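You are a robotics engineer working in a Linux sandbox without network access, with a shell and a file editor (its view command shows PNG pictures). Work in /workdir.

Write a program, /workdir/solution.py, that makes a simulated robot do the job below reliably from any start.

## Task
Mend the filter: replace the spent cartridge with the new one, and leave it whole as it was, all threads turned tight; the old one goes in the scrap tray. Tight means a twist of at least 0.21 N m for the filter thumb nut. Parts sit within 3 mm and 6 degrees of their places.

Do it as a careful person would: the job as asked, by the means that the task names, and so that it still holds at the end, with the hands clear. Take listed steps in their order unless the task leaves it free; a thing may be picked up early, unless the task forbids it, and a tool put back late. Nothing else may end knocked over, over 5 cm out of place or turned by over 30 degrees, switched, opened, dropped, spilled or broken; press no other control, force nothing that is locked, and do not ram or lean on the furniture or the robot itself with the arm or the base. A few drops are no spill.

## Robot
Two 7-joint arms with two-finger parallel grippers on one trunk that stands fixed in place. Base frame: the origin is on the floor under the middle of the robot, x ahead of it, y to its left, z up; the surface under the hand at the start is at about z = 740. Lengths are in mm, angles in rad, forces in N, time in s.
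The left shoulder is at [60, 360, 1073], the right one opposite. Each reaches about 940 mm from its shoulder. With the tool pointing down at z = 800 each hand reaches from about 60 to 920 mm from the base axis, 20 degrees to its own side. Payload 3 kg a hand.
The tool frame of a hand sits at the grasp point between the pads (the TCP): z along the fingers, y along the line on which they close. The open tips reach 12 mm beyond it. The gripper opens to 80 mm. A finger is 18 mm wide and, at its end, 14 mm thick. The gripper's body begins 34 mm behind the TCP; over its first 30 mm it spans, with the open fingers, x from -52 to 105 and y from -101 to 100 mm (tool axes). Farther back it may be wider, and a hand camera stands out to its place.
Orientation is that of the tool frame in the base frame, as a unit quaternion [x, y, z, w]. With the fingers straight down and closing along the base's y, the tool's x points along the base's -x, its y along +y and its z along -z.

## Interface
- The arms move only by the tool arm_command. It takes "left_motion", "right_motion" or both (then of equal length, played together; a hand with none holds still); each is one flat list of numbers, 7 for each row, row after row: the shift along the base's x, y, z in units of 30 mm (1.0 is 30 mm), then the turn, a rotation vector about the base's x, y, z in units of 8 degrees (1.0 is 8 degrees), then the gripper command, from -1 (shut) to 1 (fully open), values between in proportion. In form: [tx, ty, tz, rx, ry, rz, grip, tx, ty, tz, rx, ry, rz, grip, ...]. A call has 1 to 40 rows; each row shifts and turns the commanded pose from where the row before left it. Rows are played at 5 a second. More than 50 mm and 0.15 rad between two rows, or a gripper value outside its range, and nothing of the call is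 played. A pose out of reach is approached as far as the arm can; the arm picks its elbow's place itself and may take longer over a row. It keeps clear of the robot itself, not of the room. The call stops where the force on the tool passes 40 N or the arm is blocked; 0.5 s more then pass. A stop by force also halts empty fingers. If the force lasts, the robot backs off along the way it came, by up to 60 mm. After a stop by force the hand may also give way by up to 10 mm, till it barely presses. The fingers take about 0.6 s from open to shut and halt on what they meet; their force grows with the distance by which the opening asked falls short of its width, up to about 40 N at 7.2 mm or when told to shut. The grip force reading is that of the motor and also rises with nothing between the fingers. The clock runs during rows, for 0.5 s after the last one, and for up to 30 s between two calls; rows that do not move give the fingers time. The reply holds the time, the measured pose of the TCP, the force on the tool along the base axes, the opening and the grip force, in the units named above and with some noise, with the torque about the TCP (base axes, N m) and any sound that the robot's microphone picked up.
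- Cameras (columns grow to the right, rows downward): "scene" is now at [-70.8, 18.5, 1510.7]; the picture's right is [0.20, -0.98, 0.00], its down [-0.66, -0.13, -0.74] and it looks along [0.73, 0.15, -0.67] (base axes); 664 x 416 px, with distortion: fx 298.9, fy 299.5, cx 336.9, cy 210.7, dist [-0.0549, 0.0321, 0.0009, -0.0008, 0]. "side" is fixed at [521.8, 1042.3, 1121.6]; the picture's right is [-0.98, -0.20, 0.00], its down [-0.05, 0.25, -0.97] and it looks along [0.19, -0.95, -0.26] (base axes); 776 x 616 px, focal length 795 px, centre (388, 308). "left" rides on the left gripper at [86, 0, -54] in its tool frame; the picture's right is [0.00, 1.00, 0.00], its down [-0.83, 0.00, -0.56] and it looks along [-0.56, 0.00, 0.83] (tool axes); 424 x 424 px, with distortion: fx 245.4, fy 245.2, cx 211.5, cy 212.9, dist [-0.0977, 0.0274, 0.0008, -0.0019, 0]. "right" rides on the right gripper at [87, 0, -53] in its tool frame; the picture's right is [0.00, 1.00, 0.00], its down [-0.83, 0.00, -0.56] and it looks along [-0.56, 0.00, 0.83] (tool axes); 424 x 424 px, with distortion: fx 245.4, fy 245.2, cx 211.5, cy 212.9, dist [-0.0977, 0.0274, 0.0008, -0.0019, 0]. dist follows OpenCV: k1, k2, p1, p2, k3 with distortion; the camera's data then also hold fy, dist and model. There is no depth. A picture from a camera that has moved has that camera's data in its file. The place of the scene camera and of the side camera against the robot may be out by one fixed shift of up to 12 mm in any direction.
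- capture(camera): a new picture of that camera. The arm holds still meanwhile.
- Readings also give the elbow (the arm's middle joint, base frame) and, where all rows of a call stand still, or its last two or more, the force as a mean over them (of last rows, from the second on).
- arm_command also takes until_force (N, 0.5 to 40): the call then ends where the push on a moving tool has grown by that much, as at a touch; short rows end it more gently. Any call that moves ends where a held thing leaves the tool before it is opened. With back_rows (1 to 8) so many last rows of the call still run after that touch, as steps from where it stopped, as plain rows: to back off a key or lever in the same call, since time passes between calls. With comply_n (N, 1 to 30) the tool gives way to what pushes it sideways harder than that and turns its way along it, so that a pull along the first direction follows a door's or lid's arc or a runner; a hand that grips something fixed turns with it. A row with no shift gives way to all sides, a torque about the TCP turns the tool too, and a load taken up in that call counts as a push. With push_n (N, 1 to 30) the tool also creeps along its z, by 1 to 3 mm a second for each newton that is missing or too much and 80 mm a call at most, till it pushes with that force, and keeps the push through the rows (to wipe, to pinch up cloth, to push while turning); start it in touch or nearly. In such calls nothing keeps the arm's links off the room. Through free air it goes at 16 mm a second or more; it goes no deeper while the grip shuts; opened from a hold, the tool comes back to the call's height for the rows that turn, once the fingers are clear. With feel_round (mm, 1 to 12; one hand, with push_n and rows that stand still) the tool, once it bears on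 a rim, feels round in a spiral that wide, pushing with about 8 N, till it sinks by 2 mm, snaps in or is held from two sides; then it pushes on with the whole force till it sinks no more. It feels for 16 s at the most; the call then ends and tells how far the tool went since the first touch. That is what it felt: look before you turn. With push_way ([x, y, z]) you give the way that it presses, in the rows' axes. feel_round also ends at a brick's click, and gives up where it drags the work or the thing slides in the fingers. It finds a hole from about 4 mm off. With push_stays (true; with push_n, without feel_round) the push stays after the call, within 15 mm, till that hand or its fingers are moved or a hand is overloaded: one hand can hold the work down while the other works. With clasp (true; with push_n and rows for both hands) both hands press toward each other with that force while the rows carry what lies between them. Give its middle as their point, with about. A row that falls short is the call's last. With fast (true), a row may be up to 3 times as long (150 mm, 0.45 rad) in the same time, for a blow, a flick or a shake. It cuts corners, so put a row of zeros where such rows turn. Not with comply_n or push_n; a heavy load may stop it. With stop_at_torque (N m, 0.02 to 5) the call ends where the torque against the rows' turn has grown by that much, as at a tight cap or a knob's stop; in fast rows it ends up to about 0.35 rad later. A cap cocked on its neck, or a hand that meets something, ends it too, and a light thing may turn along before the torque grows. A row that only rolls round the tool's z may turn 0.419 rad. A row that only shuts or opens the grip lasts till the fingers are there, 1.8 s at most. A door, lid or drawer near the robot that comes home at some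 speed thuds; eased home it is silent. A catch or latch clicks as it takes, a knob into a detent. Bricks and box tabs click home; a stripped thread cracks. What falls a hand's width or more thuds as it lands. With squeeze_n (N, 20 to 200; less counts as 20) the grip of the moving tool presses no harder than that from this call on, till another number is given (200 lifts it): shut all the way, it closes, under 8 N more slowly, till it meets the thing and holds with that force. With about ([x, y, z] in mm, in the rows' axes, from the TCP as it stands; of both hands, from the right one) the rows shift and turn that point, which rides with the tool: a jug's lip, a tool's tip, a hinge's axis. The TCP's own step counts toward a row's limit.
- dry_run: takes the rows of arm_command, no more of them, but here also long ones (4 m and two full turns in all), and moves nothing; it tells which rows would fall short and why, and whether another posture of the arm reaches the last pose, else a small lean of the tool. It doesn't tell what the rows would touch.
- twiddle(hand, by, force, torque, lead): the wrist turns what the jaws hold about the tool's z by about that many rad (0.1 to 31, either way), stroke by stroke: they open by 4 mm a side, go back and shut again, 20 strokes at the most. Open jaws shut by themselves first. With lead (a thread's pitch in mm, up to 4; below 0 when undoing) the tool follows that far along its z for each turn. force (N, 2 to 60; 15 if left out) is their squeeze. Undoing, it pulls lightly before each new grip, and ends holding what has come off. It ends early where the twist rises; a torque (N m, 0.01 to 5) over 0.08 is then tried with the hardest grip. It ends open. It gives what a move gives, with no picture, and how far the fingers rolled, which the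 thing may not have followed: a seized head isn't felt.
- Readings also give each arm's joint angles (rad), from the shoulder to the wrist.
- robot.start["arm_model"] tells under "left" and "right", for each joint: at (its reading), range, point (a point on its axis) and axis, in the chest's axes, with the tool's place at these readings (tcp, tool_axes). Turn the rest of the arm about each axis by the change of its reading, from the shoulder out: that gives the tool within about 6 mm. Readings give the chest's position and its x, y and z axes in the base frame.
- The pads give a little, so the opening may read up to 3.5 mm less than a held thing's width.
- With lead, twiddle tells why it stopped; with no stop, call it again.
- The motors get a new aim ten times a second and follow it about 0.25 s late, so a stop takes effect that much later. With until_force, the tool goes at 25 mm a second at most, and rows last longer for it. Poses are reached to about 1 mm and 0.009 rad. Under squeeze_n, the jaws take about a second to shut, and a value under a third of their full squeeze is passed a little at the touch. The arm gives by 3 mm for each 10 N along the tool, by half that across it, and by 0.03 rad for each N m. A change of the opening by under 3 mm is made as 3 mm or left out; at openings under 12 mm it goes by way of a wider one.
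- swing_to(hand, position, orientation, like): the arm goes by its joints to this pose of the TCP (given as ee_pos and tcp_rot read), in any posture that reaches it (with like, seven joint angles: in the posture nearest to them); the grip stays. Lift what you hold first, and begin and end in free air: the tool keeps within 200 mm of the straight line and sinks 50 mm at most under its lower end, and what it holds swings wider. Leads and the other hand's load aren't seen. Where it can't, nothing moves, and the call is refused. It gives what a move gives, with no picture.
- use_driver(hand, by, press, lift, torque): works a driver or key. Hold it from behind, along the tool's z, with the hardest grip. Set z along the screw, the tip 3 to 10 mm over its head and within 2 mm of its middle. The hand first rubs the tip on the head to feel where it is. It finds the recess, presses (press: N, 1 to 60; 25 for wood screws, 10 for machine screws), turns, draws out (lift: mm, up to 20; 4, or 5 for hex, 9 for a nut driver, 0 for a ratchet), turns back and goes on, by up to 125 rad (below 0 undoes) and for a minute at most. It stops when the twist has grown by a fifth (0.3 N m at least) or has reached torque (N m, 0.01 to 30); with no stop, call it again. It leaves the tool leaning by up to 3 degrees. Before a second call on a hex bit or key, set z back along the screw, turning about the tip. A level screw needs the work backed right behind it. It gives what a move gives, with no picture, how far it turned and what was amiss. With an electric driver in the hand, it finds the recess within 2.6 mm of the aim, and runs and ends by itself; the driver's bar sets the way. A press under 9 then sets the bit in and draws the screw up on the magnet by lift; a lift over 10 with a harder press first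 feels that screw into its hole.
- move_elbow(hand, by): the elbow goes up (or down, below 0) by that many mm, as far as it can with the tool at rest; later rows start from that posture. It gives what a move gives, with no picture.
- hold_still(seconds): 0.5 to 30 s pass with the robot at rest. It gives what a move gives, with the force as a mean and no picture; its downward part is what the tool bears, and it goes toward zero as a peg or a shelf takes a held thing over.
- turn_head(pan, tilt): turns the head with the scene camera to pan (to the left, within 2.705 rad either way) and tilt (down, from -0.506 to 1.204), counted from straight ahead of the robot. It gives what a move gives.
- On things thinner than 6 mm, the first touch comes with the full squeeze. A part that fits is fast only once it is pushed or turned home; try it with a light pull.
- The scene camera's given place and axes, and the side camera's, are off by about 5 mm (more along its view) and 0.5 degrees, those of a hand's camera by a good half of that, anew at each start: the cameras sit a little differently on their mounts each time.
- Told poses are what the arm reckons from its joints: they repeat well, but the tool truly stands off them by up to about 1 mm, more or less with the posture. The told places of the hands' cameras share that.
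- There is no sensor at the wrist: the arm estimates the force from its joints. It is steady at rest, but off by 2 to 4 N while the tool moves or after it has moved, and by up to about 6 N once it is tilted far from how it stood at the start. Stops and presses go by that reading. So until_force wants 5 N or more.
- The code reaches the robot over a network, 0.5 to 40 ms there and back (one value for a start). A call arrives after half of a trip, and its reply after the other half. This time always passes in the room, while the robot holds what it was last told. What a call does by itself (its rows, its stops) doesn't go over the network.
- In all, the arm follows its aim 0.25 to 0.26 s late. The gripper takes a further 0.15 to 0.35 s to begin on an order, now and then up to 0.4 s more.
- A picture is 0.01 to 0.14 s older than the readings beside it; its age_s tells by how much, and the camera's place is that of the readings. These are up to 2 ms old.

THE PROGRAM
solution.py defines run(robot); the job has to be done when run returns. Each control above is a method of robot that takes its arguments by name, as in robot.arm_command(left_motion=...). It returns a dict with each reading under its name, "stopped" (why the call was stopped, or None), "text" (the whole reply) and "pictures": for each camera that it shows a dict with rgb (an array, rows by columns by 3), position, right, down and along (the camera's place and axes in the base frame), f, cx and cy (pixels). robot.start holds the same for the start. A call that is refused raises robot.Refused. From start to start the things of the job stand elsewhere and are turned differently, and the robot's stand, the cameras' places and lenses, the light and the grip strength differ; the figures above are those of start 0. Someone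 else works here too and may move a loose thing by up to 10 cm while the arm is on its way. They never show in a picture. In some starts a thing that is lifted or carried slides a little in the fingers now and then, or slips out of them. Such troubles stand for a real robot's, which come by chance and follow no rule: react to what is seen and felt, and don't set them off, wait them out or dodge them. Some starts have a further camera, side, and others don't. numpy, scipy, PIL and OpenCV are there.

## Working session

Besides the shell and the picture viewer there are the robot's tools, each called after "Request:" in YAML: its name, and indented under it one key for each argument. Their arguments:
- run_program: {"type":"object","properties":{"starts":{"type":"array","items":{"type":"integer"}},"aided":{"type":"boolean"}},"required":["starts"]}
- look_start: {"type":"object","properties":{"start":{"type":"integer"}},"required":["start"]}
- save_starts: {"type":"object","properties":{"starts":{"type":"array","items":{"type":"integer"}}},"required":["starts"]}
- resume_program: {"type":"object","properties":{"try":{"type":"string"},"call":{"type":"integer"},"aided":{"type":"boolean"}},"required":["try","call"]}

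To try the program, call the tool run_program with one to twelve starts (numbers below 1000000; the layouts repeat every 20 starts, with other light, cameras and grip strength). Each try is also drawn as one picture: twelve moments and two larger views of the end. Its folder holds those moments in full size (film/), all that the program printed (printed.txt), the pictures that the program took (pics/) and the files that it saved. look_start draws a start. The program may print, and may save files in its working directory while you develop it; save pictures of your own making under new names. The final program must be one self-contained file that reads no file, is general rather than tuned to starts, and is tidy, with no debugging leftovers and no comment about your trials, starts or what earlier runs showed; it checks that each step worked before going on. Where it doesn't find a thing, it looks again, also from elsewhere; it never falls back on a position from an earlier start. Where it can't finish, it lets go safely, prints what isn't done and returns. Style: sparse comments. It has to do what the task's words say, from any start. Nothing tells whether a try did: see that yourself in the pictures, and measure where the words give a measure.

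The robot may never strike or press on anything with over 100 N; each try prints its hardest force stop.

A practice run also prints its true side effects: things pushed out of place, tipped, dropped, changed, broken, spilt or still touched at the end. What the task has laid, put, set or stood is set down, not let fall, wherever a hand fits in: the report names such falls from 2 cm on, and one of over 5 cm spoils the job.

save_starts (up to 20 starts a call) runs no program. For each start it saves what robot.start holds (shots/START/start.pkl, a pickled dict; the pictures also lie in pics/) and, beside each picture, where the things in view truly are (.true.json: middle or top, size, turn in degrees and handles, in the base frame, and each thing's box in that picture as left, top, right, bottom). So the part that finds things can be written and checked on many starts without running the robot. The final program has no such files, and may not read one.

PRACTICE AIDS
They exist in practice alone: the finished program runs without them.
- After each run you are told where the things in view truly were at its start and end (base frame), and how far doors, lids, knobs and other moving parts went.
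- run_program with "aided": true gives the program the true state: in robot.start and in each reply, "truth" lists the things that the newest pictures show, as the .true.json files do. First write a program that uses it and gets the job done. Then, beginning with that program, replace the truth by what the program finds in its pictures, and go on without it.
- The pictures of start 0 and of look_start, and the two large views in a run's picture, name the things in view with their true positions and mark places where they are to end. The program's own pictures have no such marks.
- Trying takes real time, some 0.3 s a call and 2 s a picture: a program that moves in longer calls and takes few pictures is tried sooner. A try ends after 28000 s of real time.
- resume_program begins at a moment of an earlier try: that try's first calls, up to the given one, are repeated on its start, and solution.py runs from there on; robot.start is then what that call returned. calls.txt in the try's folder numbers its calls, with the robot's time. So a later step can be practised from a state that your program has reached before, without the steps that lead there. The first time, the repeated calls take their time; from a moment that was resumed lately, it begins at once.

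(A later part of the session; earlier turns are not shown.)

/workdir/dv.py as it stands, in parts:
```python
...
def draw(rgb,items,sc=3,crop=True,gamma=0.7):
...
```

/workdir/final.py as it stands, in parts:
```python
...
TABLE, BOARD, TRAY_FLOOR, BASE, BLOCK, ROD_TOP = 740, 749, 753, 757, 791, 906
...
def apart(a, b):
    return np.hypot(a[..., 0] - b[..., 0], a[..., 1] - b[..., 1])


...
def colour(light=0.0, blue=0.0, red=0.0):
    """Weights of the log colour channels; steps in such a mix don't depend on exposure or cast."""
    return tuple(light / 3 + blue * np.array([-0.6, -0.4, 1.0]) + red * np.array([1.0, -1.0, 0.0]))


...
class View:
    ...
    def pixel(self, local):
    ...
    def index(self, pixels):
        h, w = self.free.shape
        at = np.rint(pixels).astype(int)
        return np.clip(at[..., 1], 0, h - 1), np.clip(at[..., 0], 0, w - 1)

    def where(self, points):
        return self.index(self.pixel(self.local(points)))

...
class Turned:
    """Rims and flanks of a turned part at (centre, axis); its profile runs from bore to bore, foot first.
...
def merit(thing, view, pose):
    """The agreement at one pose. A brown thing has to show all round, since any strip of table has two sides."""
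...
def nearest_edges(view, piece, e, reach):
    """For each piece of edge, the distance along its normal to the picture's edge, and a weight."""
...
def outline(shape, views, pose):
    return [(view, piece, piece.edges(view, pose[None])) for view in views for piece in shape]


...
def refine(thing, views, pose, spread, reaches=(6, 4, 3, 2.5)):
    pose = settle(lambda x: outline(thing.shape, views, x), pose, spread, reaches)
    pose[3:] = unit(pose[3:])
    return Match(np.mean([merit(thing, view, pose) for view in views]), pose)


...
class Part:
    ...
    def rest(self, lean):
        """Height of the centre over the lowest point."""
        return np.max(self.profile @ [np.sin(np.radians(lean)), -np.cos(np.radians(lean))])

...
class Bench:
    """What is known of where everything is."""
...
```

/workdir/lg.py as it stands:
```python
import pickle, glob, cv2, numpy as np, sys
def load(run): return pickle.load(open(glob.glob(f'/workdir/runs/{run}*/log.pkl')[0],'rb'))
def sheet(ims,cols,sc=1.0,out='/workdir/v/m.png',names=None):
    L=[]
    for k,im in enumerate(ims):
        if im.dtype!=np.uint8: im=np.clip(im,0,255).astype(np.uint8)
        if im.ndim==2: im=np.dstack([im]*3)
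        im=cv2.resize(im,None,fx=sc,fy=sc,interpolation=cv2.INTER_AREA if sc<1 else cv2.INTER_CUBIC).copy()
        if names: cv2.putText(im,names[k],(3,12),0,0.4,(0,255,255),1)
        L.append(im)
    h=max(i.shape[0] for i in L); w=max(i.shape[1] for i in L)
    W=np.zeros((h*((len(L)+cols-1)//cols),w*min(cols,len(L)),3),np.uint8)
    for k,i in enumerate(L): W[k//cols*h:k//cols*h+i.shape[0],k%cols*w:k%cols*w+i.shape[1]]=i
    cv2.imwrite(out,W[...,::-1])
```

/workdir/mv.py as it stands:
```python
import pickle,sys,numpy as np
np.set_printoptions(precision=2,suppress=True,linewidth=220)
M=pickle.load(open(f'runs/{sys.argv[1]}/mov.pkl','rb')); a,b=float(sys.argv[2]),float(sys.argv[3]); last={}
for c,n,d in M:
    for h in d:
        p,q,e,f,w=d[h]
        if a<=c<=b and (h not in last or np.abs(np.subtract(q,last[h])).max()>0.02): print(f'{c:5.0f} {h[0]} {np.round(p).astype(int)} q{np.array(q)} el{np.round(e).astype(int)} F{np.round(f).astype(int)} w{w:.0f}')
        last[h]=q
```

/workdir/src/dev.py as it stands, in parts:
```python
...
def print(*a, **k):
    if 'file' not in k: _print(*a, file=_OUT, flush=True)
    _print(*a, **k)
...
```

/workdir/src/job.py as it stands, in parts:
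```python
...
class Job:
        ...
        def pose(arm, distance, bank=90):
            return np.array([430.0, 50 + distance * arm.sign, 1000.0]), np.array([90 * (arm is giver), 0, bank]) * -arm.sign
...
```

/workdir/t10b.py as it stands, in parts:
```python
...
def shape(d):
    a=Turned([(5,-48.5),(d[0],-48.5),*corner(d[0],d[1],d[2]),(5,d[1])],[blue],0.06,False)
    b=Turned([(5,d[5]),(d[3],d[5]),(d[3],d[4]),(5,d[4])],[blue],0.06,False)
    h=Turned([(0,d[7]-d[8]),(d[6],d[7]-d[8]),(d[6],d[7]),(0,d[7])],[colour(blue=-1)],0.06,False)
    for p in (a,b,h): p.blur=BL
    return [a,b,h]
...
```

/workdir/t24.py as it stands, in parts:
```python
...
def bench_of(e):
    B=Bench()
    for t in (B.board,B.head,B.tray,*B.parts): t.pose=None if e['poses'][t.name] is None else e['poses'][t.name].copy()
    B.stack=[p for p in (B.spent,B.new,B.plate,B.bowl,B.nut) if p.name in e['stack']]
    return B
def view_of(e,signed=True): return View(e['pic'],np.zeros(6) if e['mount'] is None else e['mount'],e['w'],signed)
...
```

```bash
cd /workdir && cut -c1-210 runs/025_start17/dev.txt | grep -v "weigh\|height_on_rod" | head -170
```

```text
[    30] calibrate left [-3.1  0.1 -1.1] [-0.13, -0.1, -0.21] filter head [722.4 123.4 749. ] lean 90 az 89 err [  0.4  -0.6 -79. ] true tilt 0
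[    37] examine_rod #11 True thumb nut [722.3 123.7 896. ] lean 0 az 0 err [ 0.3 -0.3  0. ] true tilt 0 head [722.3 123.7]
[   169]   stop: twiddle it has come off its thread and is still held [721.9, 123.9, 915.5] [-0.3, 0.6, 1.3] []
[   237] SWING left ([430.3, 269.3, 999.9], [0.278, -0.41, -0.038, 2.691, -0.024, 0.867, -1.306])
[   241] SWING right ([429.7, -170.1, 1000.2], [0.211, -0.312, 0.265, 2.595, 0.106, 0.85, 0.393])
[   269] turn_over right [-0.   0.   5.6 -0.  -0.   1. ]
[   269] placing   [406.8   4.7 753.6] [ 0. -0.]
[   279] lower   above 8.2 z 753.8 F [-1.7  0.   1.9]
Setback: dev flip
[   299] calibrate right [-2.4  1.4  0.2] [0.29, -0.13, -0.02] filter head [722.1 123.3 749. ] lean 90 az 88 err [  0.1  -0.7 -79. ] true tilt 0
[   305] examine #20 True thumb nut [404.1   4.1 748. ] lean 0 az 0 err [-2.9 -0.9  0. ] true tilt 180
[   334] lower   above 9.0 z 901.0 F [-1.4  1.9  0.2]
[   336] examine_rod #23 True bowl [723.1 124.  839.5] lean 0 az 0 err [ 0.1 -0.  -0.5] true tilt 0 head [723.1 124. ]
[   336] choose_grasp   left [723.1 124.  876. ] [0. 0.] open 80
[   349] SWING left ([430.1, 270.2, 999.8], [-0.017, -0.426, 0.26, 2.693, 0.141, 0.869, -1.436])
[   354] SWING right ([430.5, -170.3, 999.8], [0.449, -0.298, 0.024, 2.592, 0.009, 0.848, 0.461])
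[   380] turn_over right [ 0.1  0.  36.8  0.  -0.   1. ]
[   380] placing   [503.5 134.9 825.3] [0.  0.1]
[   392] lower   above 9.2 z 826.5 F [-2.1  0.4  1. ]
Setback: dev flip
[   406] examine #27 True bowl [503.5 135.1 788.5] lean 180 az 0 err [-0.5  0.1 -0.5] true tilt 180
[   406] choose_grasp   right [503.5 135.1 825. ] [0. 0.] open 80
[   420] SWING right ([429.9, -170.0, 999.9], [0.216, -0.312, 0.258, 2.595, 0.11, 0.85, -1.176])
[   422] SWING left ([429.4, 269.7, 1000.1], [-0.103, -0.442, 0.349, 2.695, 0.195, 0.873, 0.086])
[   450] turn_over left [-0.1 -0.  36.5  0.   0.  -1. ]
[   450] placing   [503.5 134.9 825. ] [ 0.  -0.2]
[   458] lower   above 8.4 z 825.4 F [-0.3  1.   0.9]
[   470] examine_rod #32 True pressure plate [723.3 123.5 874. ] lean 0 az 0 err [ 1.3 -0.5  0. ] true tilt 0 head [723.3 123.5]
[   470] choose_grasp   left [723.3 123.5 886. ] [0. 0.] open 50
[   481] SWING left ([428.7, 269.7, 999.5], [0.061, -0.424, 0.182, 2.698, 0.103, 0.866, -1.405])
[   485] SWING right ([429.3, -169.3, 999.9], [0.096, -0.321, 0.382, 2.592, 0.154, 0.857, 0.358])
[   515] turn_over right [ 0.1  0.  12.1 -0.   0.   1. ]
[   515] placing   [420.6 274.3 760.1] [ 0. -0.]
[   534] lower   above 8.4 z 760.5 F [-1.5  0.1  1. ]
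Setback: dev flip
[   552] examine #36 True pressure plate [419.5 275.1 748. ] lean 180 az 0 err [-0.5  0.1  0. ] true tilt 180
[   552] choose_grasp   right [419.5 275.1 760. ] [0. 0.] open 70
[   568]   stop: arm_command stopped in row 3 (right hand): the arm was blocked (forearm on something outside); the commanded pose is now the measured one [430.8, -155.2, 982.0] [-0.3, 1.0, 1.1] []
Setback: stopped in row 3 (right hand): the arm was blocked (forearm on something outside); the commanded pose is now the measured one
[   570] placing   [419.7 259.3 760.4] [0. 0.]
[   590] lower   above 7.9 z 760.3 F [-1.3  0.   1.7]
[   619] examine #41 True pressure plate [420.2 259.4 748. ] lean 180 az 0 err [ 0.2 -0.6  0. ] true tilt 180
[   619] choose_grasp   right [420.2 259.4 760. ] [0. 0.] open 70
[   639] SWING left ([430.4, 270.0, 1000.2], [-0.14, -0.44, 0.384, 2.688, 0.215, 0.881, 0.073])
[   641]   stop: arm_command stopped in row 5 (right hand): the arm was blocked (forearm on something outside); the commanded pose is now the measured one [429.6, -154.5, 998.8] [-1.2, 0.7, 1.0] []
Setback: stopped in row 5 (right hand): the arm was blocked (forearm on something outside); the commanded pose is now the measured one
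[   646] placing   [419.4 259.3 759.8] [0. 0.]
[   666] lower   above 7.2 z 759.0 F [-0.7  0.6  2.2]
[   674]   stop: arm_command stopped in row 4 (right hand): the arm was blocked (forearm on something outside); the commanded pose is now the measured one [363.2, -112.1, 1017.7] [-1.0, -0.9, 0.5] []
Setback: stopped in row 4 (right hand): the arm was blocked (forearm on something outside); the commanded pose is now the measured one
[   680] SWING right ([363.2, -112.1, 1017.7], [-2.108, 0.433, 2.796, 2.639, -0.183, 0.918, 0.826])
[   708] examine #46 True pressure plate [419.  260.3 748. ] lean 180 az 0 err [-0.   0.3  0. ] true tilt 180
[   708] choose_grasp   right [419.  260.3 760. ] [0. 0.] open 70
[   724] SWING right ([430.0, -170.5, 1000.4], [-0.007, -0.337, 0.482, 2.59, 0.204, 0.866, -1.251])
[   727] SWING left ([429.9, 269.8, 999.7], [0.211, -0.41, 0.028, 2.695, 0.019, 0.862, 0.223])
[   756] turn_over left [ 0.2  0.  12.  -0.   0.  -1. ]
[   756] placing   [419.9 259.3 760. ] [0. 0.]
[   789] lower   above 9.1 z 761.1 F [-1.3  0.4  2. ]
[   803] examine_rod #51 True spent cartridge [722.1 124.3 828.5] lean 0 az 0 err [0.1 0.3 0.5] true tilt 0 head [722.1 124.3]
[   803] choose_grasp   left [722.1 124.3 856.4] [-15.  45.] open 68
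[   809]   dry: left hand would fall short: row 2 (row 2: joint 6 at its end (1 is at the shoulder); short by 44.0 mm and 0.0 
[   809]   dry: left hand would fall short: row 2 (row 2: joint 6 at its end (1 is at the shoulder); short by 29.0 mm and 0.0 
[   809] placing   [650.2 312.1 818.5] [15. 45.]
[   823] lower   above 7.8 z 818.3 F [-1.2  0.8  2.2]
[   838] examine #56 True spent cartridge [651.1 311.7 790.5] lean 0 az 0 err [ 1.1 -0.3  0.5] true tilt 0
[   842] SWING left ([329.5, 339.4, 1150.1], [2.309, 1.201, -2.573, 2.608, 0.532, 1.655, -0.555])
[   859] examine #59 True new cartridge [557.3 -38.  786.5] lean 0 az 0 err [ 0.3 -1.   0.5] true tilt 0
[   859] choose_grasp   left [557.3 -38.  810. ] [-30.  45.] open 68
[   870] check_hold   [16.3 -0.  16.7] 44.8 true [16.3 -0.  16. ]
[   872] check_hold   [16.3 -0.  16.7] 44.8 true [15.7 -0.2 16.4]
[   877] lower   above 127.2 z 967.1 F [-0.7  2.   4.1]
[   877] check_hold   [16.3 -0.  16.7] 44.8 true [16.2  0.3 16.5]
[   901] lower   above 11.9 z 851.8 F [-1.4  2.8  2.9]
[   910] SWING left ([329.4, 340.2, 1150.7], [-2.133, 1.21, 2.56, 2.601, -0.543, 1.672, 0.717])
[   926] examine_rod #68 True new cartridge [722.3 123.9 828.5] lean 0 az 0 err [-0.7 -1.1  0.5] true tilt 0 head [722.3 123.9]
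[   937] examine #71 True pressure plate [418.6 258.5 748. ] lean 0 az 0 err [-0.4 -0.5  0. ] true tilt 0
[   937] choose_grasp   left [418.6 258.5 760. ] [0. 0.] open 50
[   949] check_hold   [ 0.3  0.  12.6] -0.1 true [ 0.3  0.3 12.9]
[   962] lower   above 12.8 z 887.4 F [0.7 0.3 2.3]
[   973] examine_rod #78 True pressure plate [722.5 123.6 874. ] lean 0 az 0 err [-0.5 -0.4  0. ] true tilt 0 head [722.5 123.6]
[   982] examine #81 True bowl [503.3 133.3 788.5] lean 0 az 0 err [ 0.3 -0.7 -0.5] true tilt 0
[   982] choose_grasp   left [503.3 133.3 825. ] [0. 0.] open 80
[   993] check_hold   [ 0.2  0.  36.5] 0.2 true [ 1.3  0.4 36.7]
[  1008] lower   above 12.4 z 876.4 F [ 0.2 -0.4  4. ]
[  1030] lower   above 8.8 z 900.8 F [-0.5  0.9  1.6]
[  1032] examine_rod #88 True bowl [721.8 124.3 839.5] lean 0 az 0 err [-1.2  1.3 -0.5] true tilt 0 head [721.8 124.3]
[  1042] examine #91 True thumb nut [405.7   4.8 748. ] lean 0 az 0 err [-1.3 -0.2  0. ] true tilt 180
[  1042] choose_grasp   left [405.7   4.8 754.5] [0. 0.] open 54
Setback: the thumb nut has moved
[  1062] examine #96 True thumb nut [406.3   4.5 748. ] lean 0 az 0 err [-0.7 -0.5  0. ] true tilt 180
[  1062] choose_grasp   left [406.3   4.5 754.5] [0. 0.] open 54
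[  1075] check_hold   [0.3 0.  6. ] 0.1 true [-0.9  0.3  5.3]
[  1081] lower   above 21.5 z 919.5 F [-1.3  0.8  1.8]
[  1081] check_hold   [0.3 0.  6. ] 0.1 true [-0.8  0.2  5.5]
[  1081]   stop: arm_command stopped in row 3 (left hand): it sank and bears again, or is held from two sides; the commanded pose is now the measured one [721.7, 124.6, 901.4] [-0.5, -0.1, 1.5] []
Setback: the thumb nut did not come to rest on the filter
[  1087] placing   [495.4 -29.9 754. ] [0.  0.1]
[  1098] lower   above 7.1 z 753.1 F [-1.3  3.   2.7]
[  1112] examine #102 True thumb nut [496.9 -30.1 747.6] lean 180 az 0 err [ 0.9 -0.1 -0.4] true tilt 180
[  1112] choose_grasp   left [496.9 -30.1 754.1] [0. 0.] open 55
[  1124] SWING left ([429.7, 270.8, 999.6], [-0.056, -0.435, 0.3, 2.698, 0.164, 0.866, -1.454])
[  1128] SWING right ([430.0, -170.0, 1000.2], [0.091, -0.321, 0.384, 2.588, 0.157, 0.86, 0.353])
[  1157] turn_over right [-0.2 -0.   6.1  0.  -0.  -1. ]
[  1157] placing   [494.9 -29.9 754.1] [ 0.  -0.1]
[  1169] lower   above 8.2 z 754.3 F [-0.4  0.3  0.8]
[  1194] examine #107 True thumb nut [494.6 -30.7 748. ] lean 0 az 0 err [ 0.6 -0.7  0. ] true tilt 0
[  1194] choose_grasp   left [494.6 -30.7 754.5] [0. 0.] open 54
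[  1205] check_hold   [-0.3 -0.   6.4] -0.0 true [0.2 0.1 6. ]
[  1211] lower   above 11.7 z 910.1 F [-0.7  0.8  1.6]
[  1222] examine_rod #114 True thumb nut [722.4 124.3 904. ] lean 0 az 0 err [0.4 0.3 0. ] true tilt 0 head [722.4 124.3]
[  1354]   stop: twiddle the twist at the wrist rose to the torque asked for [721.8, 124.4, 901.0] [-0.4, 0.6, 4.2] []
[  1399] examine_rod #117 True thumb nut [722.3 124.2 896. ] lean 0 az 0 err [0.3 0.2 0. ] true tilt 0 head [722.3 124.2]
[  1415] pull_tight True [0.11, 0.15, 0.18, 0.09, 0.02, 0.08, 0.12, 0.14, 0.41, 0.56, 0.5, 0.55, 0.72, 0.62]
[  1427] examine #120 True spent cartridge [651.2 311.8 790.5] lean 0 az 0 err [ 1.2 -0.2  0.5] true tilt 0
The filter has its new cartridge and is tight; the spent one is in the scrap tray.
cpu 68 pics 120
```

```bash
cd /workdir && python mv.py 025_start17 515 572 | cut -c1-140; echo; python mv.py 025_start17 800 845 | cut -c1-140
```

```text
  515 l [ 330  341 1151] q[-0.16 -0.96  0.16  2.64  0.14  1.46 -0.08] el[-148  312 1320] F[-1  0  2] w80
  517 r [428 -92 900] q[ 0.53  0.03  0.1   2.54 -0.    0.57  0.63] el[ 134 -307 1387] F[-2  1  1] w43
  518 r [427 -15 809] q[ 0.64  0.37  0.11  2.37 -0.1   0.4   0.82] el[ 209 -240 1338] F[-2  0  0] w43
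  519 r [425  62 812] q[ 0.73  0.47  0.12  2.18 -0.11  0.49  0.94] el[ 214 -208 1318] F[-1 -1  1] w43
  520 r [423 139 812] q[ 0.82  0.59  0.12  1.95 -0.12  0.61  1.02] el[ 219 -174 1289] F[ 0 -1  0] w43
  522 r [422 217 812] q[ 0.9   0.75  0.12  1.66 -0.12  0.74  1.08] el[ 223 -138 1248] F[-1  0  0] w43
  523 r [421 275 810] q[ 0.96  0.9   0.12  1.4  -0.13  0.85  1.12] el[ 222 -110 1206] F[-1  0  0] w43
  531 r [421 275 760] q[ 0.97  0.99  0.11  1.35 -0.13  0.79  1.12] el[ 228 -100 1176] F[-2  0  2] w43
  536 r [421 274 783] q[ 0.96  0.95  0.12  1.38 -0.13  0.82  1.12] el[ 225 -104 1191] F[-1  0  0] w69
  540 r [421 274 934] q[ 0.7   0.76  0.48  1.38 -0.37  1.09  1.24] el[ 242 -156 1251] F[-1 -1  0] w80
  542 r [ 444  204 1010] q[ 0.36  0.59  0.77  1.57 -0.44  1.16  1.22] el[ 250 -226 1302] F[-1  2  0] w80
  543 r [ 466  132 1089] q[ 0.17  0.36  0.82  1.67 -0.28  1.23  1.06] el[ 212 -272 1348] F[-1  2  0] w80
  544 r [ 472  116 1109] q[ 0.1   0.33  0.87  1.67 -0.26  1.27  1.03] el[ 206 -282 1355] F[-1  0  0] w80
  549 r [ 466  195 1009] q[ 0.35  0.62  0.76  1.53 -0.45  1.18  1.19] el[ 258 -227 1296] F[-1  0  1] w80
  550 r [461 274 908] q[ 0.59  0.93  0.63  1.24 -0.55  1.15  1.25] el[ 275 -156 1210] F[-1  0  1] w80
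  552 r [426 274 814] q[ 0.57  1.04  0.67  1.35 -0.69  0.99  0.96] el[ 289 -152 1178] F[-1  2  0] w80
  552 r [416 274 790] q[ 0.58  1.07  0.66  1.36 -0.72  0.95  0.88] el[ 290 -149 1168] F[0 0 2] w80
  554 r [419 274 801] q[ 0.61  1.03  0.62  1.36 -0.66  0.96  1.27] el[ 284 -146 1177] F[-1  1  1] w70
  555 r [420 275 805] q[ 0.62  1.02  0.6   1.36 -0.63  0.96  1.36] el[ 282 -145 1180] F[-2  1  2] w70
  558 r [420 275 761] q[ 0.65  1.1   0.56  1.32 -0.65  0.91  1.36] el[ 284 -136 1153] F[-1  1  2] w70
  561 r [419 275 809] q[ 0.62  1.01  0.59  1.36 -0.61  0.95  1.36] el[ 280 -145 1183] F[-1  0  0] w43
  562 r [421 198 814] q[ 0.41  0.85  0.67  1.71 -0.69  0.82  1.13] el[ 297 -202 1233] F[-1  1  0] w43
  563 r [423 120 812] q[ 0.2   0.74  0.74  1.97 -0.75  0.73  0.85] el[ 302 -254 1265] F[-1  0  0] w43
  565 r [426  43 795] q[ 0.04  0.67  0.75  2.17 -0.83  0.62  0.57] el[ 302 -295 1283] F[-2  1  0] w43
  566 r [426 -35 825] q[-0.27  0.52  0.91  2.38 -0.8   0.58  0.19] el[ 271 -350 1322] F[0 0 0] w43
  568 r [ 429 -112  925] q[-1.15  0.36  1.7   2.54 -0.56  0.72 -0.37] el[ 176 -419 1372] F[-1  1  1] w43
  570 r [ 431 -155  982] q[-1.51  0.55  2.02  2.56 -0.63  0.94 -0.55] el[ 143 -490 1361] F[0 1 1] w43
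  571 r [ 431 -155  982] q[-2.11  0.28  2.61  2.59 -0.21  0.8  -0.87] el[  86 -399 1396] F[-2  2  1] w43

  801 l [711 108 993] q[ 0.47  0.53 -0.12  1.52  0.07  1.09  1.29] el[ 271  265 1303] F[1 3 2] w80
  803 l [719 125 950] q[ 0.32  0.58  0.03  1.55 -0.02  1.01  0.35] el[ 290  282 1292] F[-1  0  2] w80
  805 l [722 125 902] q[ 0.59  0.61 -0.33  2.06 -0.3  -0.3   0.46] el[ 279  245 1287] F[-1  3  2] w68
  808 l [723 124 857] q[ 0.61  0.73 -0.34  2.02 -0.26 -0.38  0.46] el[ 296  229 1257] F[1 3 1] w68
  812 l [723 124 990] q[ 0.54  0.41 -0.25  2.09 -0.32 -0.13  0.42] el[ 241  277 1332] F[0 3 2] w40
  815 l [543 284 889] q[ 1.3   0.5  -0.93  2.75  0.3  -0.53  0.51] el[ 175  191 1328] F[0 0 2] w40
  817 l [651 312 838] q[ 0.84  0.72 -0.69  2.39  0.07 -0.5   0.62] el[ 270  203 1267] F[0 1 1] w40
  820 l [650 311 819] q[ 0.83  0.78 -0.66  2.37  0.09 -0.52  0.64] el[ 279  196 1252] F[-1  1  3] w40
  825 l [650 312 858] q[ 0.88  0.67 -0.72  2.42  0.09 -0.46  0.58] el[ 258  207 1282] F[-1  2  2] w66
  830 l [ 473  115 1108] q[ 2.51  0.49 -2.11  2.21  0.44  1.23  0.19] el[  12  238 1372] F[-1  1  4] w80
  836 l [674 311 952] q[ 2.36 -0.54 -2.19  1.91 -0.53  0.97  0.42] el[ 252  455 1319] F[-2  0  3] w80
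  838 l [618 311 878] q[ 2.33 -0.52 -2.24  2.15 -0.62  0.74  0.51] el[ 246  461 1322] F[-2  1  2] w80
  842 l [ 330  339 1150] q[ 2.31  1.2  -2.57  2.61  0.53  1.66 -0.56] el[ -89  131 1252] F[-1  1  2] w80
```

```bash
cd /workdir && python - <<'E'
import pickle, numpy as np
np.set_printoptions(precision=2,suppress=True,linewidth=200)
s=pickle.load(open('shots/0/start.pkl','rb'))
m=s['arm_model']
for side in ('left','right'):
    print(side)
    a=m[side]
    if isinstance(a,dict):
        for k,v in a.items():
            if isinstance(v,list) and v and isinstance(v[0],dict):
                for j in v: print('  ',j)
            else: print('  ',k,v)
E
```

```text
left
   at [0.085, -0.35657, 0.13387, 2.4555, 0.05376, 1.03917, 0.18326]
   range [[-2.86234, 2.86234], [-1.72788, 1.72788], [-2.86234, 2.86234], [0.10472, 3.03687], [-2.86234, 2.86234], [-0.57596, 3.12414], [-3.64774, 2.07694]]
   point [[60.0, 360.0, 0.0], [60.0, 360.0, 0.0], [-49.9, 369.4, 296.1], [25.5, 351.9, 324.7], [391.4, 279.6, 201.4], [391.4, 279.6, 201.4], [478.0, 263.6, 94.5]]
   axis [[0.0, 0.0, -1.0], [0.0848, 0.9964, 0.0], [0.3478, -0.0296, -0.9371], [0.2087, 0.9769, 0.0466], [-0.8481, 0.157, 0.5059], [0.1822, 0.9833, 0.0002], [-0.0011, 0.0, 1.0]]
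   slides [False, False, False, False, False, False, False]
   tcp [478.1, 263.6, -5.5]
   tool_axes [[-1.0, -0.0001, -0.0011], [-0.0001, 1.0, 0.0], [0.0011, 0.0, -1.0]]
right
   at [0.28117, 0.17191, 0.09809, 1.73887, -0.01798, 1.23185, 0.38362]
   range [[-2.86234, 2.86234], [-1.72788, 1.72788], [-2.86234, 2.86234], [0.10472, 3.03687], [-2.86234, 2.86234], [-0.57596, 3.12414], [-3.64774, 2.07694]]
   point [[60.0, -360.0, 0.0], [60.0, -360.0, 0.0], [112.0, -345.0, 311.3], [187.4, -314.8, 297.3], [549.2, -170.3, 247.3], [549.2, -170.3, 247.3], [630.8, -137.3, 140.3]]
   axis [[0.0, 0.0, 1.0], [-0.2775, 0.9607, 0.0], [0.1644, 0.0475, 0.9852], [-0.3689, 0.9293, 0.0168], [0.8744, 0.3531, -0.3327], [-0.3745, 0.9272, -0.0002], [-0.0002, -0.0003, -1.0]]
   slides [False, False, False, False, False, False, False]
   tcp [630.7, -137.4, 40.3]
   tool_axes [[-1.0, -0.0002, 0.0002], [-0.0002, 1.0, -0.0003], [-0.0002, -0.0003, -1.0]]
```

```bash
cd /workdir && cat t24.py | head -40; cat dv.py; grep -n "examine\|weigh" runs/025_start18/dev.txt | grep -v rod | cut -c1-150 | head -40; grep -n -B1 "examine.*thumb nut" runs/025_start17/dev.txt | grep -v rod| cut -c1-150
```

```text
from dv import *
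from core import *
import core
def bench_of(e):
    B=Bench()
    for t in (B.board,B.head,B.tray,*B.parts): t.pose=None if e['poses'][t.name] is None else e['poses'][t.name].copy()
    B.stack=[p for p in (B.spent,B.new,B.plate,B.bowl,B.nut) if p.name in e['stack']]
    return B
def view_of(e,signed=True): return View(e['pic'],np.zeros(6) if e['mount'] is None else e['mount'],e['w'],signed)
tube = [(5.5, -37.5), (20.8, -37.5), (20.8, 37.5), (5.5, 37.5)]
body = [(5.5, -33.5), (19.8, -33.5), (19.8, 33.5), (5.5, 33.5)]
V={'now':[Turned(tube,[colour(light=-0.3, red=2), colour(red=-0.5)],0.12)],
   'both':[Turned(tube,[colour(light=-0.3, red=2), colour(red=-0.5),colour(light=0.7),colour(light=-0.7)],0.12)],
   'light':[Turned(tube,[colour(light=-0.3, red=2), colour(red=-0.5),colour(light=0.7)],0.12)],
   }
if __name__=='__main__':
  S=[('016_start13',[37,38,39,40,41,47,48,49,50,51,54,55,56,64,65,66,71,72,73,74,79]),('013_start10',[21,22,23,24,36]),('013_start12',[24,25,26,27]),('013_start8',[21,22,23,39,44,47]),('016_start15',range(9,60,4))]
  for run,idx in S:
    L=load(run)
    for i in idx:
        e=L[i]; c=np.array(e['all']['spent cartridge']['centre']); s=f"{run[4:]} {i} {e['tag'][:9]:9} "
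        for k,sh in V.items():
            B=bench_of(e); B.spent.shape=sh; B.spent.pose=None; v=view_of(e)
            M=B.search(B.spent,v); t=best([m for m in M if np.linalg.norm(m.pose[:3]-c)<15]); f=best([m for m in M if apart(m.pose,c)>30])
            s+=f' | {k} {t.score:.2f} f {f.score:.2f}'+(f' {f.pose[:3].round()} {lean_of(f.pose):.0f}' if f.score>0.4 else '')
        print(s)
import sys; sys.path.insert(0,'/workdir/src')
from lg import *
import time
np.set_printoptions(precision=2,suppress=True,linewidth=200)
def draw(rgb,items,sc=3,crop=True,gamma=0.7):
    im=(255*(rgb/255.)**gamma).astype(np.uint8)
    im=cv2.resize(im,None,fx=sc,fy=sc,interpolation=cv2.INTER_CUBIC); pts=[]
    for v,p,e in items:
        for px,n,l,s in zip(e.pixel[0],e.normal[0],e.length[0],np.broadcast_to(e.outer,e.length.shape)[0]):
            if l>0 and abs(px).max()<2000:
                c=(px+0.5)*sc-0.5; cv2.circle(im,tuple(np.rint(c).astype(int)),1,(0,255,0) if s else (0,200,255),-1); pts.append(c)
    if crop and pts:
        a=np.clip(np.min(pts,0)-30,0,im.shape[1]-40).astype(int); b=(np.maximum(np.max(pts,0)+30,a+40)).astype(int)
        im=im[a[1]:b[1],a[0]:b[0]]
    return im
13:[   325] weigh   0.70 lean 180
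14:[   325] examine #20 True thumb nut [421.2  90.3 747.6] lean 180 az 0 err [ 1.2 -0.7 -0.4] true tilt 180
31:[   476] weigh   0.39 lean 180
32:[   481] weigh   0.41 lean 180
33:[   487] weigh   0.55 lean 180
34:[   487] examine #33 True bowl [466.9 -70.4 788.5] lean 180 az 0 err [-0.1 -0.4 -0.5] true tilt 180
51:[   641] weigh   0.82 lean 180
52:[   641] examine #42 True pressure plate [408.3 209.5 748. ] lean 180 az 0 err [ 0.3 -0.5  0. ] true tilt 180
65:[   752] weigh   0.85 lean 0
66:[   752] examine #52 True spent cartridge [575.7 175.4 790.5] lean 0 az 0 err [-1.3  1.4  0.5] true tilt 0
67:[   765] weigh   0.72 lean 0
68:[   765] examine #55 True new cartridge [ 597.8 -250.3  786.5] lean 0 az 0 err [-0.2  0.7  0.5] true tilt 0
77:[   859] weigh   0.76 lean 0
78:[   859] examine #66 True pressure plate [407.3 210.3 748. ] lean 0 az 0 err [-0.7  1.3  0. ] true tilt 0
88:[   910] weigh   0.56 lean 0
89:[   910] examine #77 True bowl [465.  -69.8 788.5] lean 0 az 0 err [-0.   1.2 -0.5] true tilt 0
92:[   927] weigh   0.58 lean 0
93:[   927] examine #82 True bowl [465.1 -69.9 788.5] lean 0 az 0 err [ 0.1  1.1 -0.5] true tilt 0
100:[   992] weigh   0.74 lean 0
101:[   992] examine #90 True thumb nut [418.7  91.3 748. ] lean 0 az 0 err [-1.3  1.3  0. ] true tilt 0
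116:[  1249] weigh   0.85 lean 0
117:[  1249] examine #104 True spent cartridge [576.6 175.6 790.5] lean 0 az 0 err [-0.4  0.6  0.5] true tilt 0
--
13-[   305] weigh   0.72 lean 0
14:[   305] examine #20 True thumb nut [404.1   4.1 748. ] lean 0 az 0 err [-2.9 -0.9  0. ] true tilt 180
--
108-[  1042] weigh   0.69 lean 0
109:[  1042] examine #91 True thumb nut [405.7   4.8 748. ] lean 0 az 0 err [-1.3 -0.2  0. ] true tilt 180
--
112-[  1062] weigh   0.74 lean 0
113:[  1062] examine #96 True thumb nut [406.3   4.5 748. ] lean 0 az 0 err [-0.7 -0.5  0. ] true tilt 180
--
122-[  1112] weigh   0.70 lean 180
123:[  1112] examine #102 True thumb nut [496.9 -30.1 747.6] lean 180 az 0 err [ 0.9 -0.1 -0.4] true tilt 180
--
130-[  1194] weigh   0.70 lean 0
131:[  1194] examine #107 True thumb nut [494.6 -30.7 748. ] lean 0 az 0 err [ 0.6 -0.7  0. ] true tilt 0
--
--
```

```bash
cd /workdir && cat > t33.py <<'E'
from t24 import *
S=[('025_start17',[20,91,96,102,107]),('025_start18',[20,90])]
ims=[];names=[]
for run,idx in S:
    L=load(run)
    for i in idx:
        es=L[i-2:i]; B=bench_of(es[1]); c=np.array(es[1]['all']['filter thumb nut']['centre']); tt=es[1]['all']['filter thumb nut']['tilt']
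        vs=[view_of(e) for e in es]; s=f'{run} {i} true {tt}'
        for lean in (0,180):
            p=np.r_[c[:2],TABLE+B.nut.rest(lean),0,0,np.cos(np.radians(lean))]
            m=refine(B.nut,vs,p,[10,10,0.7,0,0,0]); s+=f' | {lean}: {m.score:.2f} {[round(merit(B.nut,v,m.pose),2) for v in vs]} {m.pose[:3]-c}'
            if i in(20,96,107):
              for e,v in zip(es,vs):
                im=draw(e['pic']['rgb'],outline(B.nut.shape,[v],m.pose),3,True,0.5); ims.append(im); names.append(f'{i} t{tt} m{lean}')
        print(s)
sheet(ims,4,1,names=names)
E
python t33.py
```

```text
025_start17 20 true 180 | 0: 0.72 [np.float64(0.72), np.float64(0.72)] [-2.88 -0.89 -0.98] | 180: 0.70 [np.float64(0.63), np.float64(0.77)] [-0.85 -0.56  1.08]
025_start17 91 true 180 | 0: 0.69 [np.float64(0.71), np.float64(0.68)] [-1.31 -0.15 -0.15] | 180: 0.66 [np.float64(0.6), np.float64(0.72)] [ 0.24 -0.4  -0.43]
025_start17 96 true 180 | 0: 0.74 [np.float64(0.74), np.float64(0.75)] [-0.68 -0.52 -0.14] | 180: 0.69 [np.float64(0.62), np.float64(0.75)] [ 0.99 -0.46  0.01]
025_start17 102 true 180 | 0: 0.65 [np.float64(0.76), np.float64(0.55)] [-0.58 -0.05 -0.14] | 180: 0.70 [np.float64(0.7), np.float64(0.69)] [ 0.87 -0.06 -0.74]
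025_start17 107 true 0 | 0: 0.70 [np.float64(0.64), np.float64(0.75)] [ 0.64 -0.71 -0.08] | 180: 0.40 [np.float64(0.49), np.float64(0.32)] [ 2.06 -0.41 -0.39]
025_start18 20 true 180 | 0: 0.59 [np.float64(0.6), np.float64(0.58)] [-1.52 -0.88 -0.29] | 180: 0.70 [np.float64(0.64), np.float64(0.75)] [ 1.2  -0.74  0.17]
025_start18 90 true 0 | 0: 0.74 [np.float64(0.69), np.float64(0.79)] [-1.26  1.26  0.12] | 180: 0.52 [np.float64(0.45), np.float64(0.59)] [ 1.4   1.31 -0.18]
```

View /workdir/v/m.png

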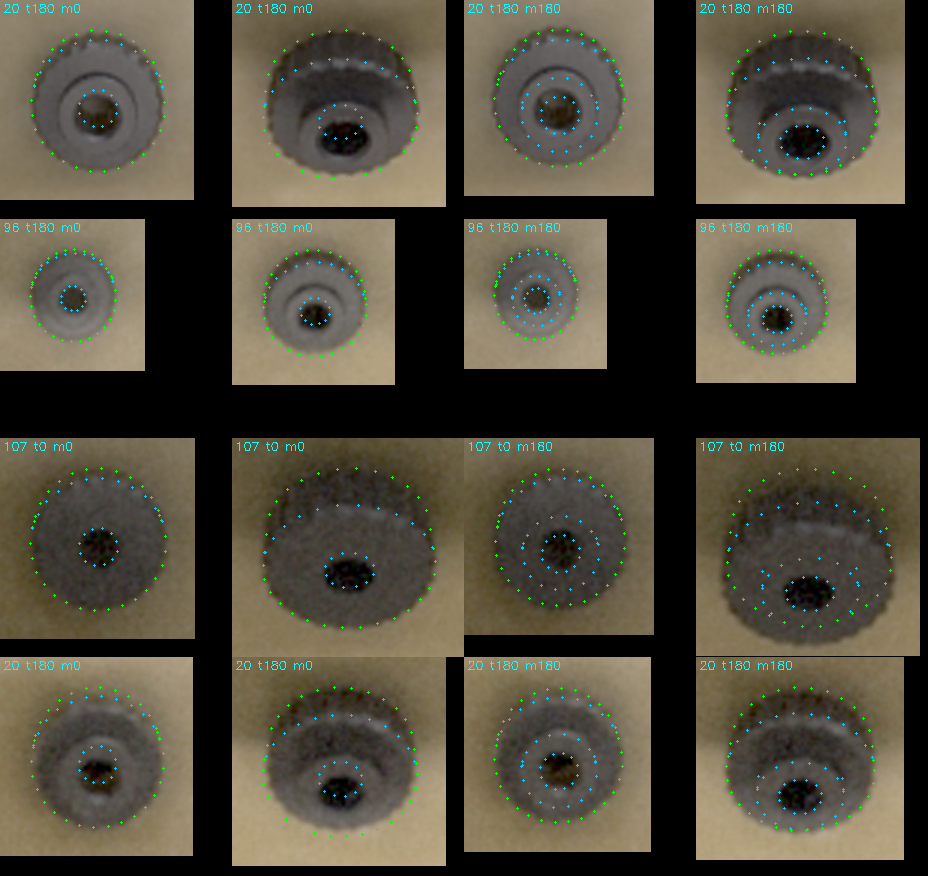

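```bash
cd /workdir && cat > t34.py <<'E'
from t24 import *
import itertools
S=[('025_start17',[20,91,96,102,107]),('025_start18',[20,90])]
D=[]
for run,idx in S:
    L=load(run)
    for i in idx:
        es=L[i-2:i]; t=es[1]['all']['filter thumb nut']; D.append(([view_of(e) for e in es],np.array(t['centre']),t['tilt']))
B=Bench()
def ev(prof):
    B.nut.shape=[Turned(prof,[colour(light=-0.7, blue=0.6)],0.25)]; R=[]
    for vs,c,tt in D:
        R.append([refine(B.nut,vs,np.r_[c[:2],748,0,0,s],[10,10,0.7,0,0,0]).score for s in ((1,-1) if tt==0 else (-1,1))])
    return np.array(R)
out=[]
for rc,zc,zk,zt in itertools.product((8,8.6,9.2),(-6,-5,-4),(-3,-2,-1),(7.6,8)):
    R=ev([(4,-8),(rc,-8),(rc,zc),(14.1,zk),(14.1,zt),(4,zt)]); out.append((R[:,0].mean(),(R[:,0]-R[:,1]).min(),(rc,zc,zk,zt),R[:,0]-R[:,1]))
for o in sorted(out,key=lambda o:-o[0])[:8]: print(o)
print(ev([(4, -8), (8, -8), (8, -1.5), (14.1, -1.5), (14.1, 7.6), (4, 7.6)]).T)
E
python t34.py
```

```text
(np.float64(0.7027840298968667), np.float64(-0.04505959168188778), (8, -6, -2, 7.6), array([ 0.01, -0.04, -0.05,  0.05,  0.3 ,  0.15,  0.17]))
(np.float64(0.7015855777064907), np.float64(-0.053890202423521494), (8, -6, -1, 7.6), array([-0.03, -0.02, -0.05,  0.05,  0.3 ,  0.08,  0.21]))
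(np.float64(0.7015425689148483), np.float64(-0.04585984176935176), (8, -5, -2, 7.6), array([ 0.01, -0.04, -0.05,  0.04,  0.3 ,  0.15,  0.17]))
(np.float64(0.7002737788457575), np.float64(-0.05495949777532627), (8, -5, -1, 7.6), array([-0.03, -0.02, -0.05,  0.05,  0.31,  0.08,  0.21]))
(np.float64(0.7002333076376068), np.float64(-0.05504624726108853), (8, -6, -1, 8), array([ 0.01, -0.02, -0.06,  0.05,  0.31,  0.13,  0.22]))
(np.float64(0.7001142930396668), np.float64(-0.04693993571150301), (8, -4, -2, 7.6), array([ 0.01, -0.04, -0.05,  0.04,  0.3 ,  0.14,  0.17]))
(np.float64(0.6991474787679071), np.float64(-0.05610135890254053), (8, -5, -1, 8), array([ 0.  , -0.02, -0.06,  0.05,  0.31,  0.13,  0.21]))
(np.float64(0.6990499782166529), np.float64(-0.055531814464025664), (8, -4, -1, 7.6), array([-0.03, -0.02, -0.06,  0.04,  0.31,  0.08,  0.21]))
[[0.7  0.66 0.69 0.7  0.7  0.69 0.74]
 [0.72 0.69 0.74 0.65 0.4  0.59 0.53]]
```

```bash
cd /workdir && cat > t35.py <<'E'
from t24 import *
import glob,os
D={'thumb nut':[],'pressure plate':[]}
for f in sorted(glob.glob('runs/0[12]*/log.pkl')):
    run=f.split('/')[1]
    try: L=load(run)
    except Exception: continue
    for a,b,c in zip(L,L[1:],L[2:]+[None]):
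        for nm,tn in (('thumb nut','filter thumb nut'),('pressure plate','pressure plate')):
            if all(e.get('tag','').startswith('examine:'+nm) for e in (a,b)) and (c is None or not c['tag'].startswith('examine:'+nm)) and tn in b.get('all',{}):
                t=b['all'][tn]
                if t['tilt'] in (0,180) and 'mount' in b: D[nm].append((run,[view_of(e) for e in (a,b)],np.array(t['centre']),t['tilt']))
B=Bench()
def ev(P,prof):
    if prof: P.shape=[Turned(prof,[colour(light=-0.7, blue=0.6)],0.25)]
    R=[]
    for run,vs,c,tt in D[P.name]:
        R.append([tt]+[refine(P,vs,np.r_[c,0,0,s],[10,10,0.7,0,0,0]).score for s in (1,-1)])
    R=np.array(R); print(P.name,prof)
    for tt in (0,180): r=R[R[:,0]==tt]; print(' true',tt,'score',np.sort(r[:,1+(tt>0)]),'\n   up-inv',np.sort(r[:,1]-r[:,2]))
ev(B.nut,None); ev(B.nut,[(4,-8),(8,-8),(8,-5.5),(14.1,-2),(14.1,7.6),(4,7.6)]); ev(B.plate,None)
E
python t35.py
```

```text
thumb nut None
 true 0 score [0.48 0.55 0.65 0.66 0.68 0.69 0.7  0.7  0.7  0.7  0.71 0.71 0.72 0.72 0.72 0.73 0.74 0.75 0.75 0.75 0.76 0.79 0.79] 
   up-inv [0.09 0.1  0.1  0.11 0.12 0.13 0.13 0.14 0.15 0.15 0.16 0.17 0.2  0.2  0.22 0.22 0.23 0.23 0.24 0.28 0.28 0.3  0.34]
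 true 180 score [0.63 0.66 0.69 0.69 0.7  0.7  0.7  0.71 0.72 0.73] 
   up-inv [-0.16 -0.13 -0.13 -0.12 -0.11 -0.05 -0.01  0.02  0.03  0.06]
thumb nut [(4, -8), (8, -8), (8, -5.5), (14.1, -2), (14.1, 7.6), (4, 7.6)]
 true 0 score [0.48 0.55 0.65 0.66 0.68 0.69 0.69 0.7  0.7  0.7  0.7  0.71 0.71 0.72 0.72 0.73 0.73 0.75 0.75 0.75 0.76 0.78 0.79] 
   up-inv [0.08 0.09 0.1  0.1  0.11 0.12 0.13 0.13 0.13 0.14 0.14 0.15 0.17 0.17 0.18 0.19 0.21 0.22 0.23 0.25 0.27 0.3  0.33]
 true 180 score [0.63 0.66 0.7  0.7  0.7  0.7  0.72 0.72 0.73 0.73] 
   up-inv [-0.16 -0.15 -0.13 -0.12 -0.12 -0.05 -0.03 -0.01  0.04  0.05]
pressure plate None
 true 0 score [0.6  0.6  0.61 0.61 0.61 0.62 0.65 0.67 0.67 0.68 0.7  0.71 0.71 0.73 0.76 0.76 0.77 0.77 0.78 0.78 0.78 0.78 0.78 0.8 ] 
   up-inv [-0.03 -0.02 -0.02 -0.02 -0.01  0.01  0.01  0.04  0.04  0.05  0.08  0.08  0.18  0.2   0.21  0.28  0.31  0.32  0.33  0.35  0.36  0.38  0.41  0.43]
 true 180 score [0.   0.77 0.77 0.78 0.8  0.8  0.8  0.82 0.82] 
   up-inv [-0.49 -0.48 -0.47 -0.47 -0.45 -0.43 -0.42 -0.29  0.  ]
```

```bash
cd /workdir && cat > t36.py <<'E'
exec(open('t35.py').read().split('B=Bench()')[0])
B=Bench()
def sharp(P,vs,pose,sig,inner):
    tot=n=0
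    for v,piece,e in outline(P.shape,vs,pose):
        off,w=nearest_edges(v,piece,e,2.5); l=e.length[0]*np.where(e.outer[0],1,inner)*v.free[v.index(e.pixel[0])]
        w=w/np.maximum(np.minimum(e.length[0]/4,1),1e-6)
        tot+=np.sum(l*w*np.exp(-(off/sig)**2)); n+=l.sum()
    return tot/(n+1e-6)
def ev(P,prof):
    if prof: P.shape=[Turned(prof,P.shape[0].mixes,0.25)]
    R=[]
    for run,vs,c,tt in D[P.name]:
        ms=[refine(P,vs,np.r_[c,0,0,s],[10,10,0.7,0,0,0]) for s in (1,-1)]
        if max(m.score for m in ms)<0.4: continue
        R.append([tt,ms[0].score-ms[1].score]+[sharp(P,vs,ms[0].pose,sig,inn)-sharp(P,vs,ms[1].pose,sig,inn) for sig in (0.7,1.2) for inn in (1,3)])
        if P is B.plate and tt==0 and R[-1][1]<0.1: print(run,c,np.round(R[-1],2),[round(float(np.degrees(np.arctan2(apart(v.eye,c),v.eye[2]-c[2])))) for v in vs])
    R=np.array(R); print(P.name,prof)
    for k in range(1,6): print('  ',k,'up',np.sort(R[R[:,0]==0,k])[:5],'inv',np.sort(R[R[:,0]>0,k])[-4:])
ev(B.nut,None); ev(B.nut,[(4,-8),(8,-8),(8,-5.5),(14.1,-2),(14.1,7.6),(4,7.6)]); ev(B.plate,None)
E
python t36.py
```

```text
thumb nut None
   1 up [0.09 0.1  0.1  0.11 0.12] inv [-0.01  0.02  0.03  0.06]
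   2 up [0.09 0.13 0.15 0.15 0.17] inv [-0.07 -0.06 -0.01  0.02]
   3 up [0.09 0.18 0.19 0.19 0.2 ] inv [-0.08 -0.04 -0.01  0.06]
   4 up [0.11 0.11 0.14 0.15 0.16] inv [-0.06 -0.04 -0.04  0.01]
   5 up [0.13 0.19 0.2  0.21 0.21] inv [-0.09 -0.05  0.03  0.07]
thumb nut [(4, -8), (8, -8), (8, -5.5), (14.1, -2), (14.1, 7.6), (4, 7.6)]
   1 up [0.08 0.09 0.1  0.1  0.11] inv [-0.03 -0.01  0.04  0.05]
   2 up [0.08 0.12 0.14 0.15 0.15] inv [-0.1  -0.09 -0.05  0.01]
   3 up [0.09 0.17 0.18 0.18 0.18] inv [-0.13 -0.11 -0.01  0.05]
   4 up [0.1  0.11 0.13 0.13 0.14] inv [-0.11 -0.09 -0.03  0.  ]
   5 up [0.12 0.18 0.19 0.19 0.2 ] inv [-0.1  -0.1   0.03  0.06]
013_start11 [458. -44. 748.] [0.   0.08 0.08 0.13 0.12 0.14] [10, 20]
013_start11 [458. -44. 748.] [0.   0.01 0.03 0.09 0.05 0.09] [10, 20]
013_start6 [ 409. -144.  748.] [0.   0.04 0.17 0.2  0.16 0.18] [10, 20]
013_start7 [ 411. -153.  748.] [ 0.    0.01 -0.05  0.05 -0.02  0.07] [12, 23]
013_start8 [415. -32. 748.] [ 0.   -0.02 -0.02 -0.    0.01  0.01] [9, 17]
013_start8 [415. -32. 748.] [ 0.   -0.01 -0.01 -0.02  0.03  0.01] [9, 17]
013_start8 [431. -43. 748.] [ 0.   -0.02 -0.02  0.03  0.    0.03] [10, 17]
013_start8 [435. -44. 748.] [ 0.   -0.03 -0.06  0.   -0.02  0.01] [10, 17]
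013_start8 [435. -44. 748.] [ 0.   -0.02  0.03  0.06  0.04  0.05] [9, 17]
013_start8 [447. -72. 748.] [0.   0.04 0.17 0.19 0.16 0.19] [11, 21]
016_start13 [471. 175. 748.] [0.   0.05 0.01 0.1  0.06 0.14] [9, 23]
022_start18 [398.  -3. 748.] [ 0.    0.08 -0.01  0.11  0.06  0.15] [8, 21]
pressure plate None
   1 up [-0.03 -0.02 -0.02 -0.02 -0.01] inv [-0.45 -0.43 -0.42 -0.29]
   2 up [-0.06 -0.05 -0.02 -0.02 -0.01] inv [-0.33 -0.32 -0.31 -0.28]
   3 up [-0.02 -0.    0.    0.03  0.05] inv [-0.29 -0.29 -0.29 -0.26]
   4 up [-0.02 -0.02  0.    0.01  0.03] inv [-0.41 -0.4  -0.4  -0.37]
   5 up [0.01 0.01 0.01 0.03 0.05] inv [-0.39 -0.39 -0.37 -0.36]
```

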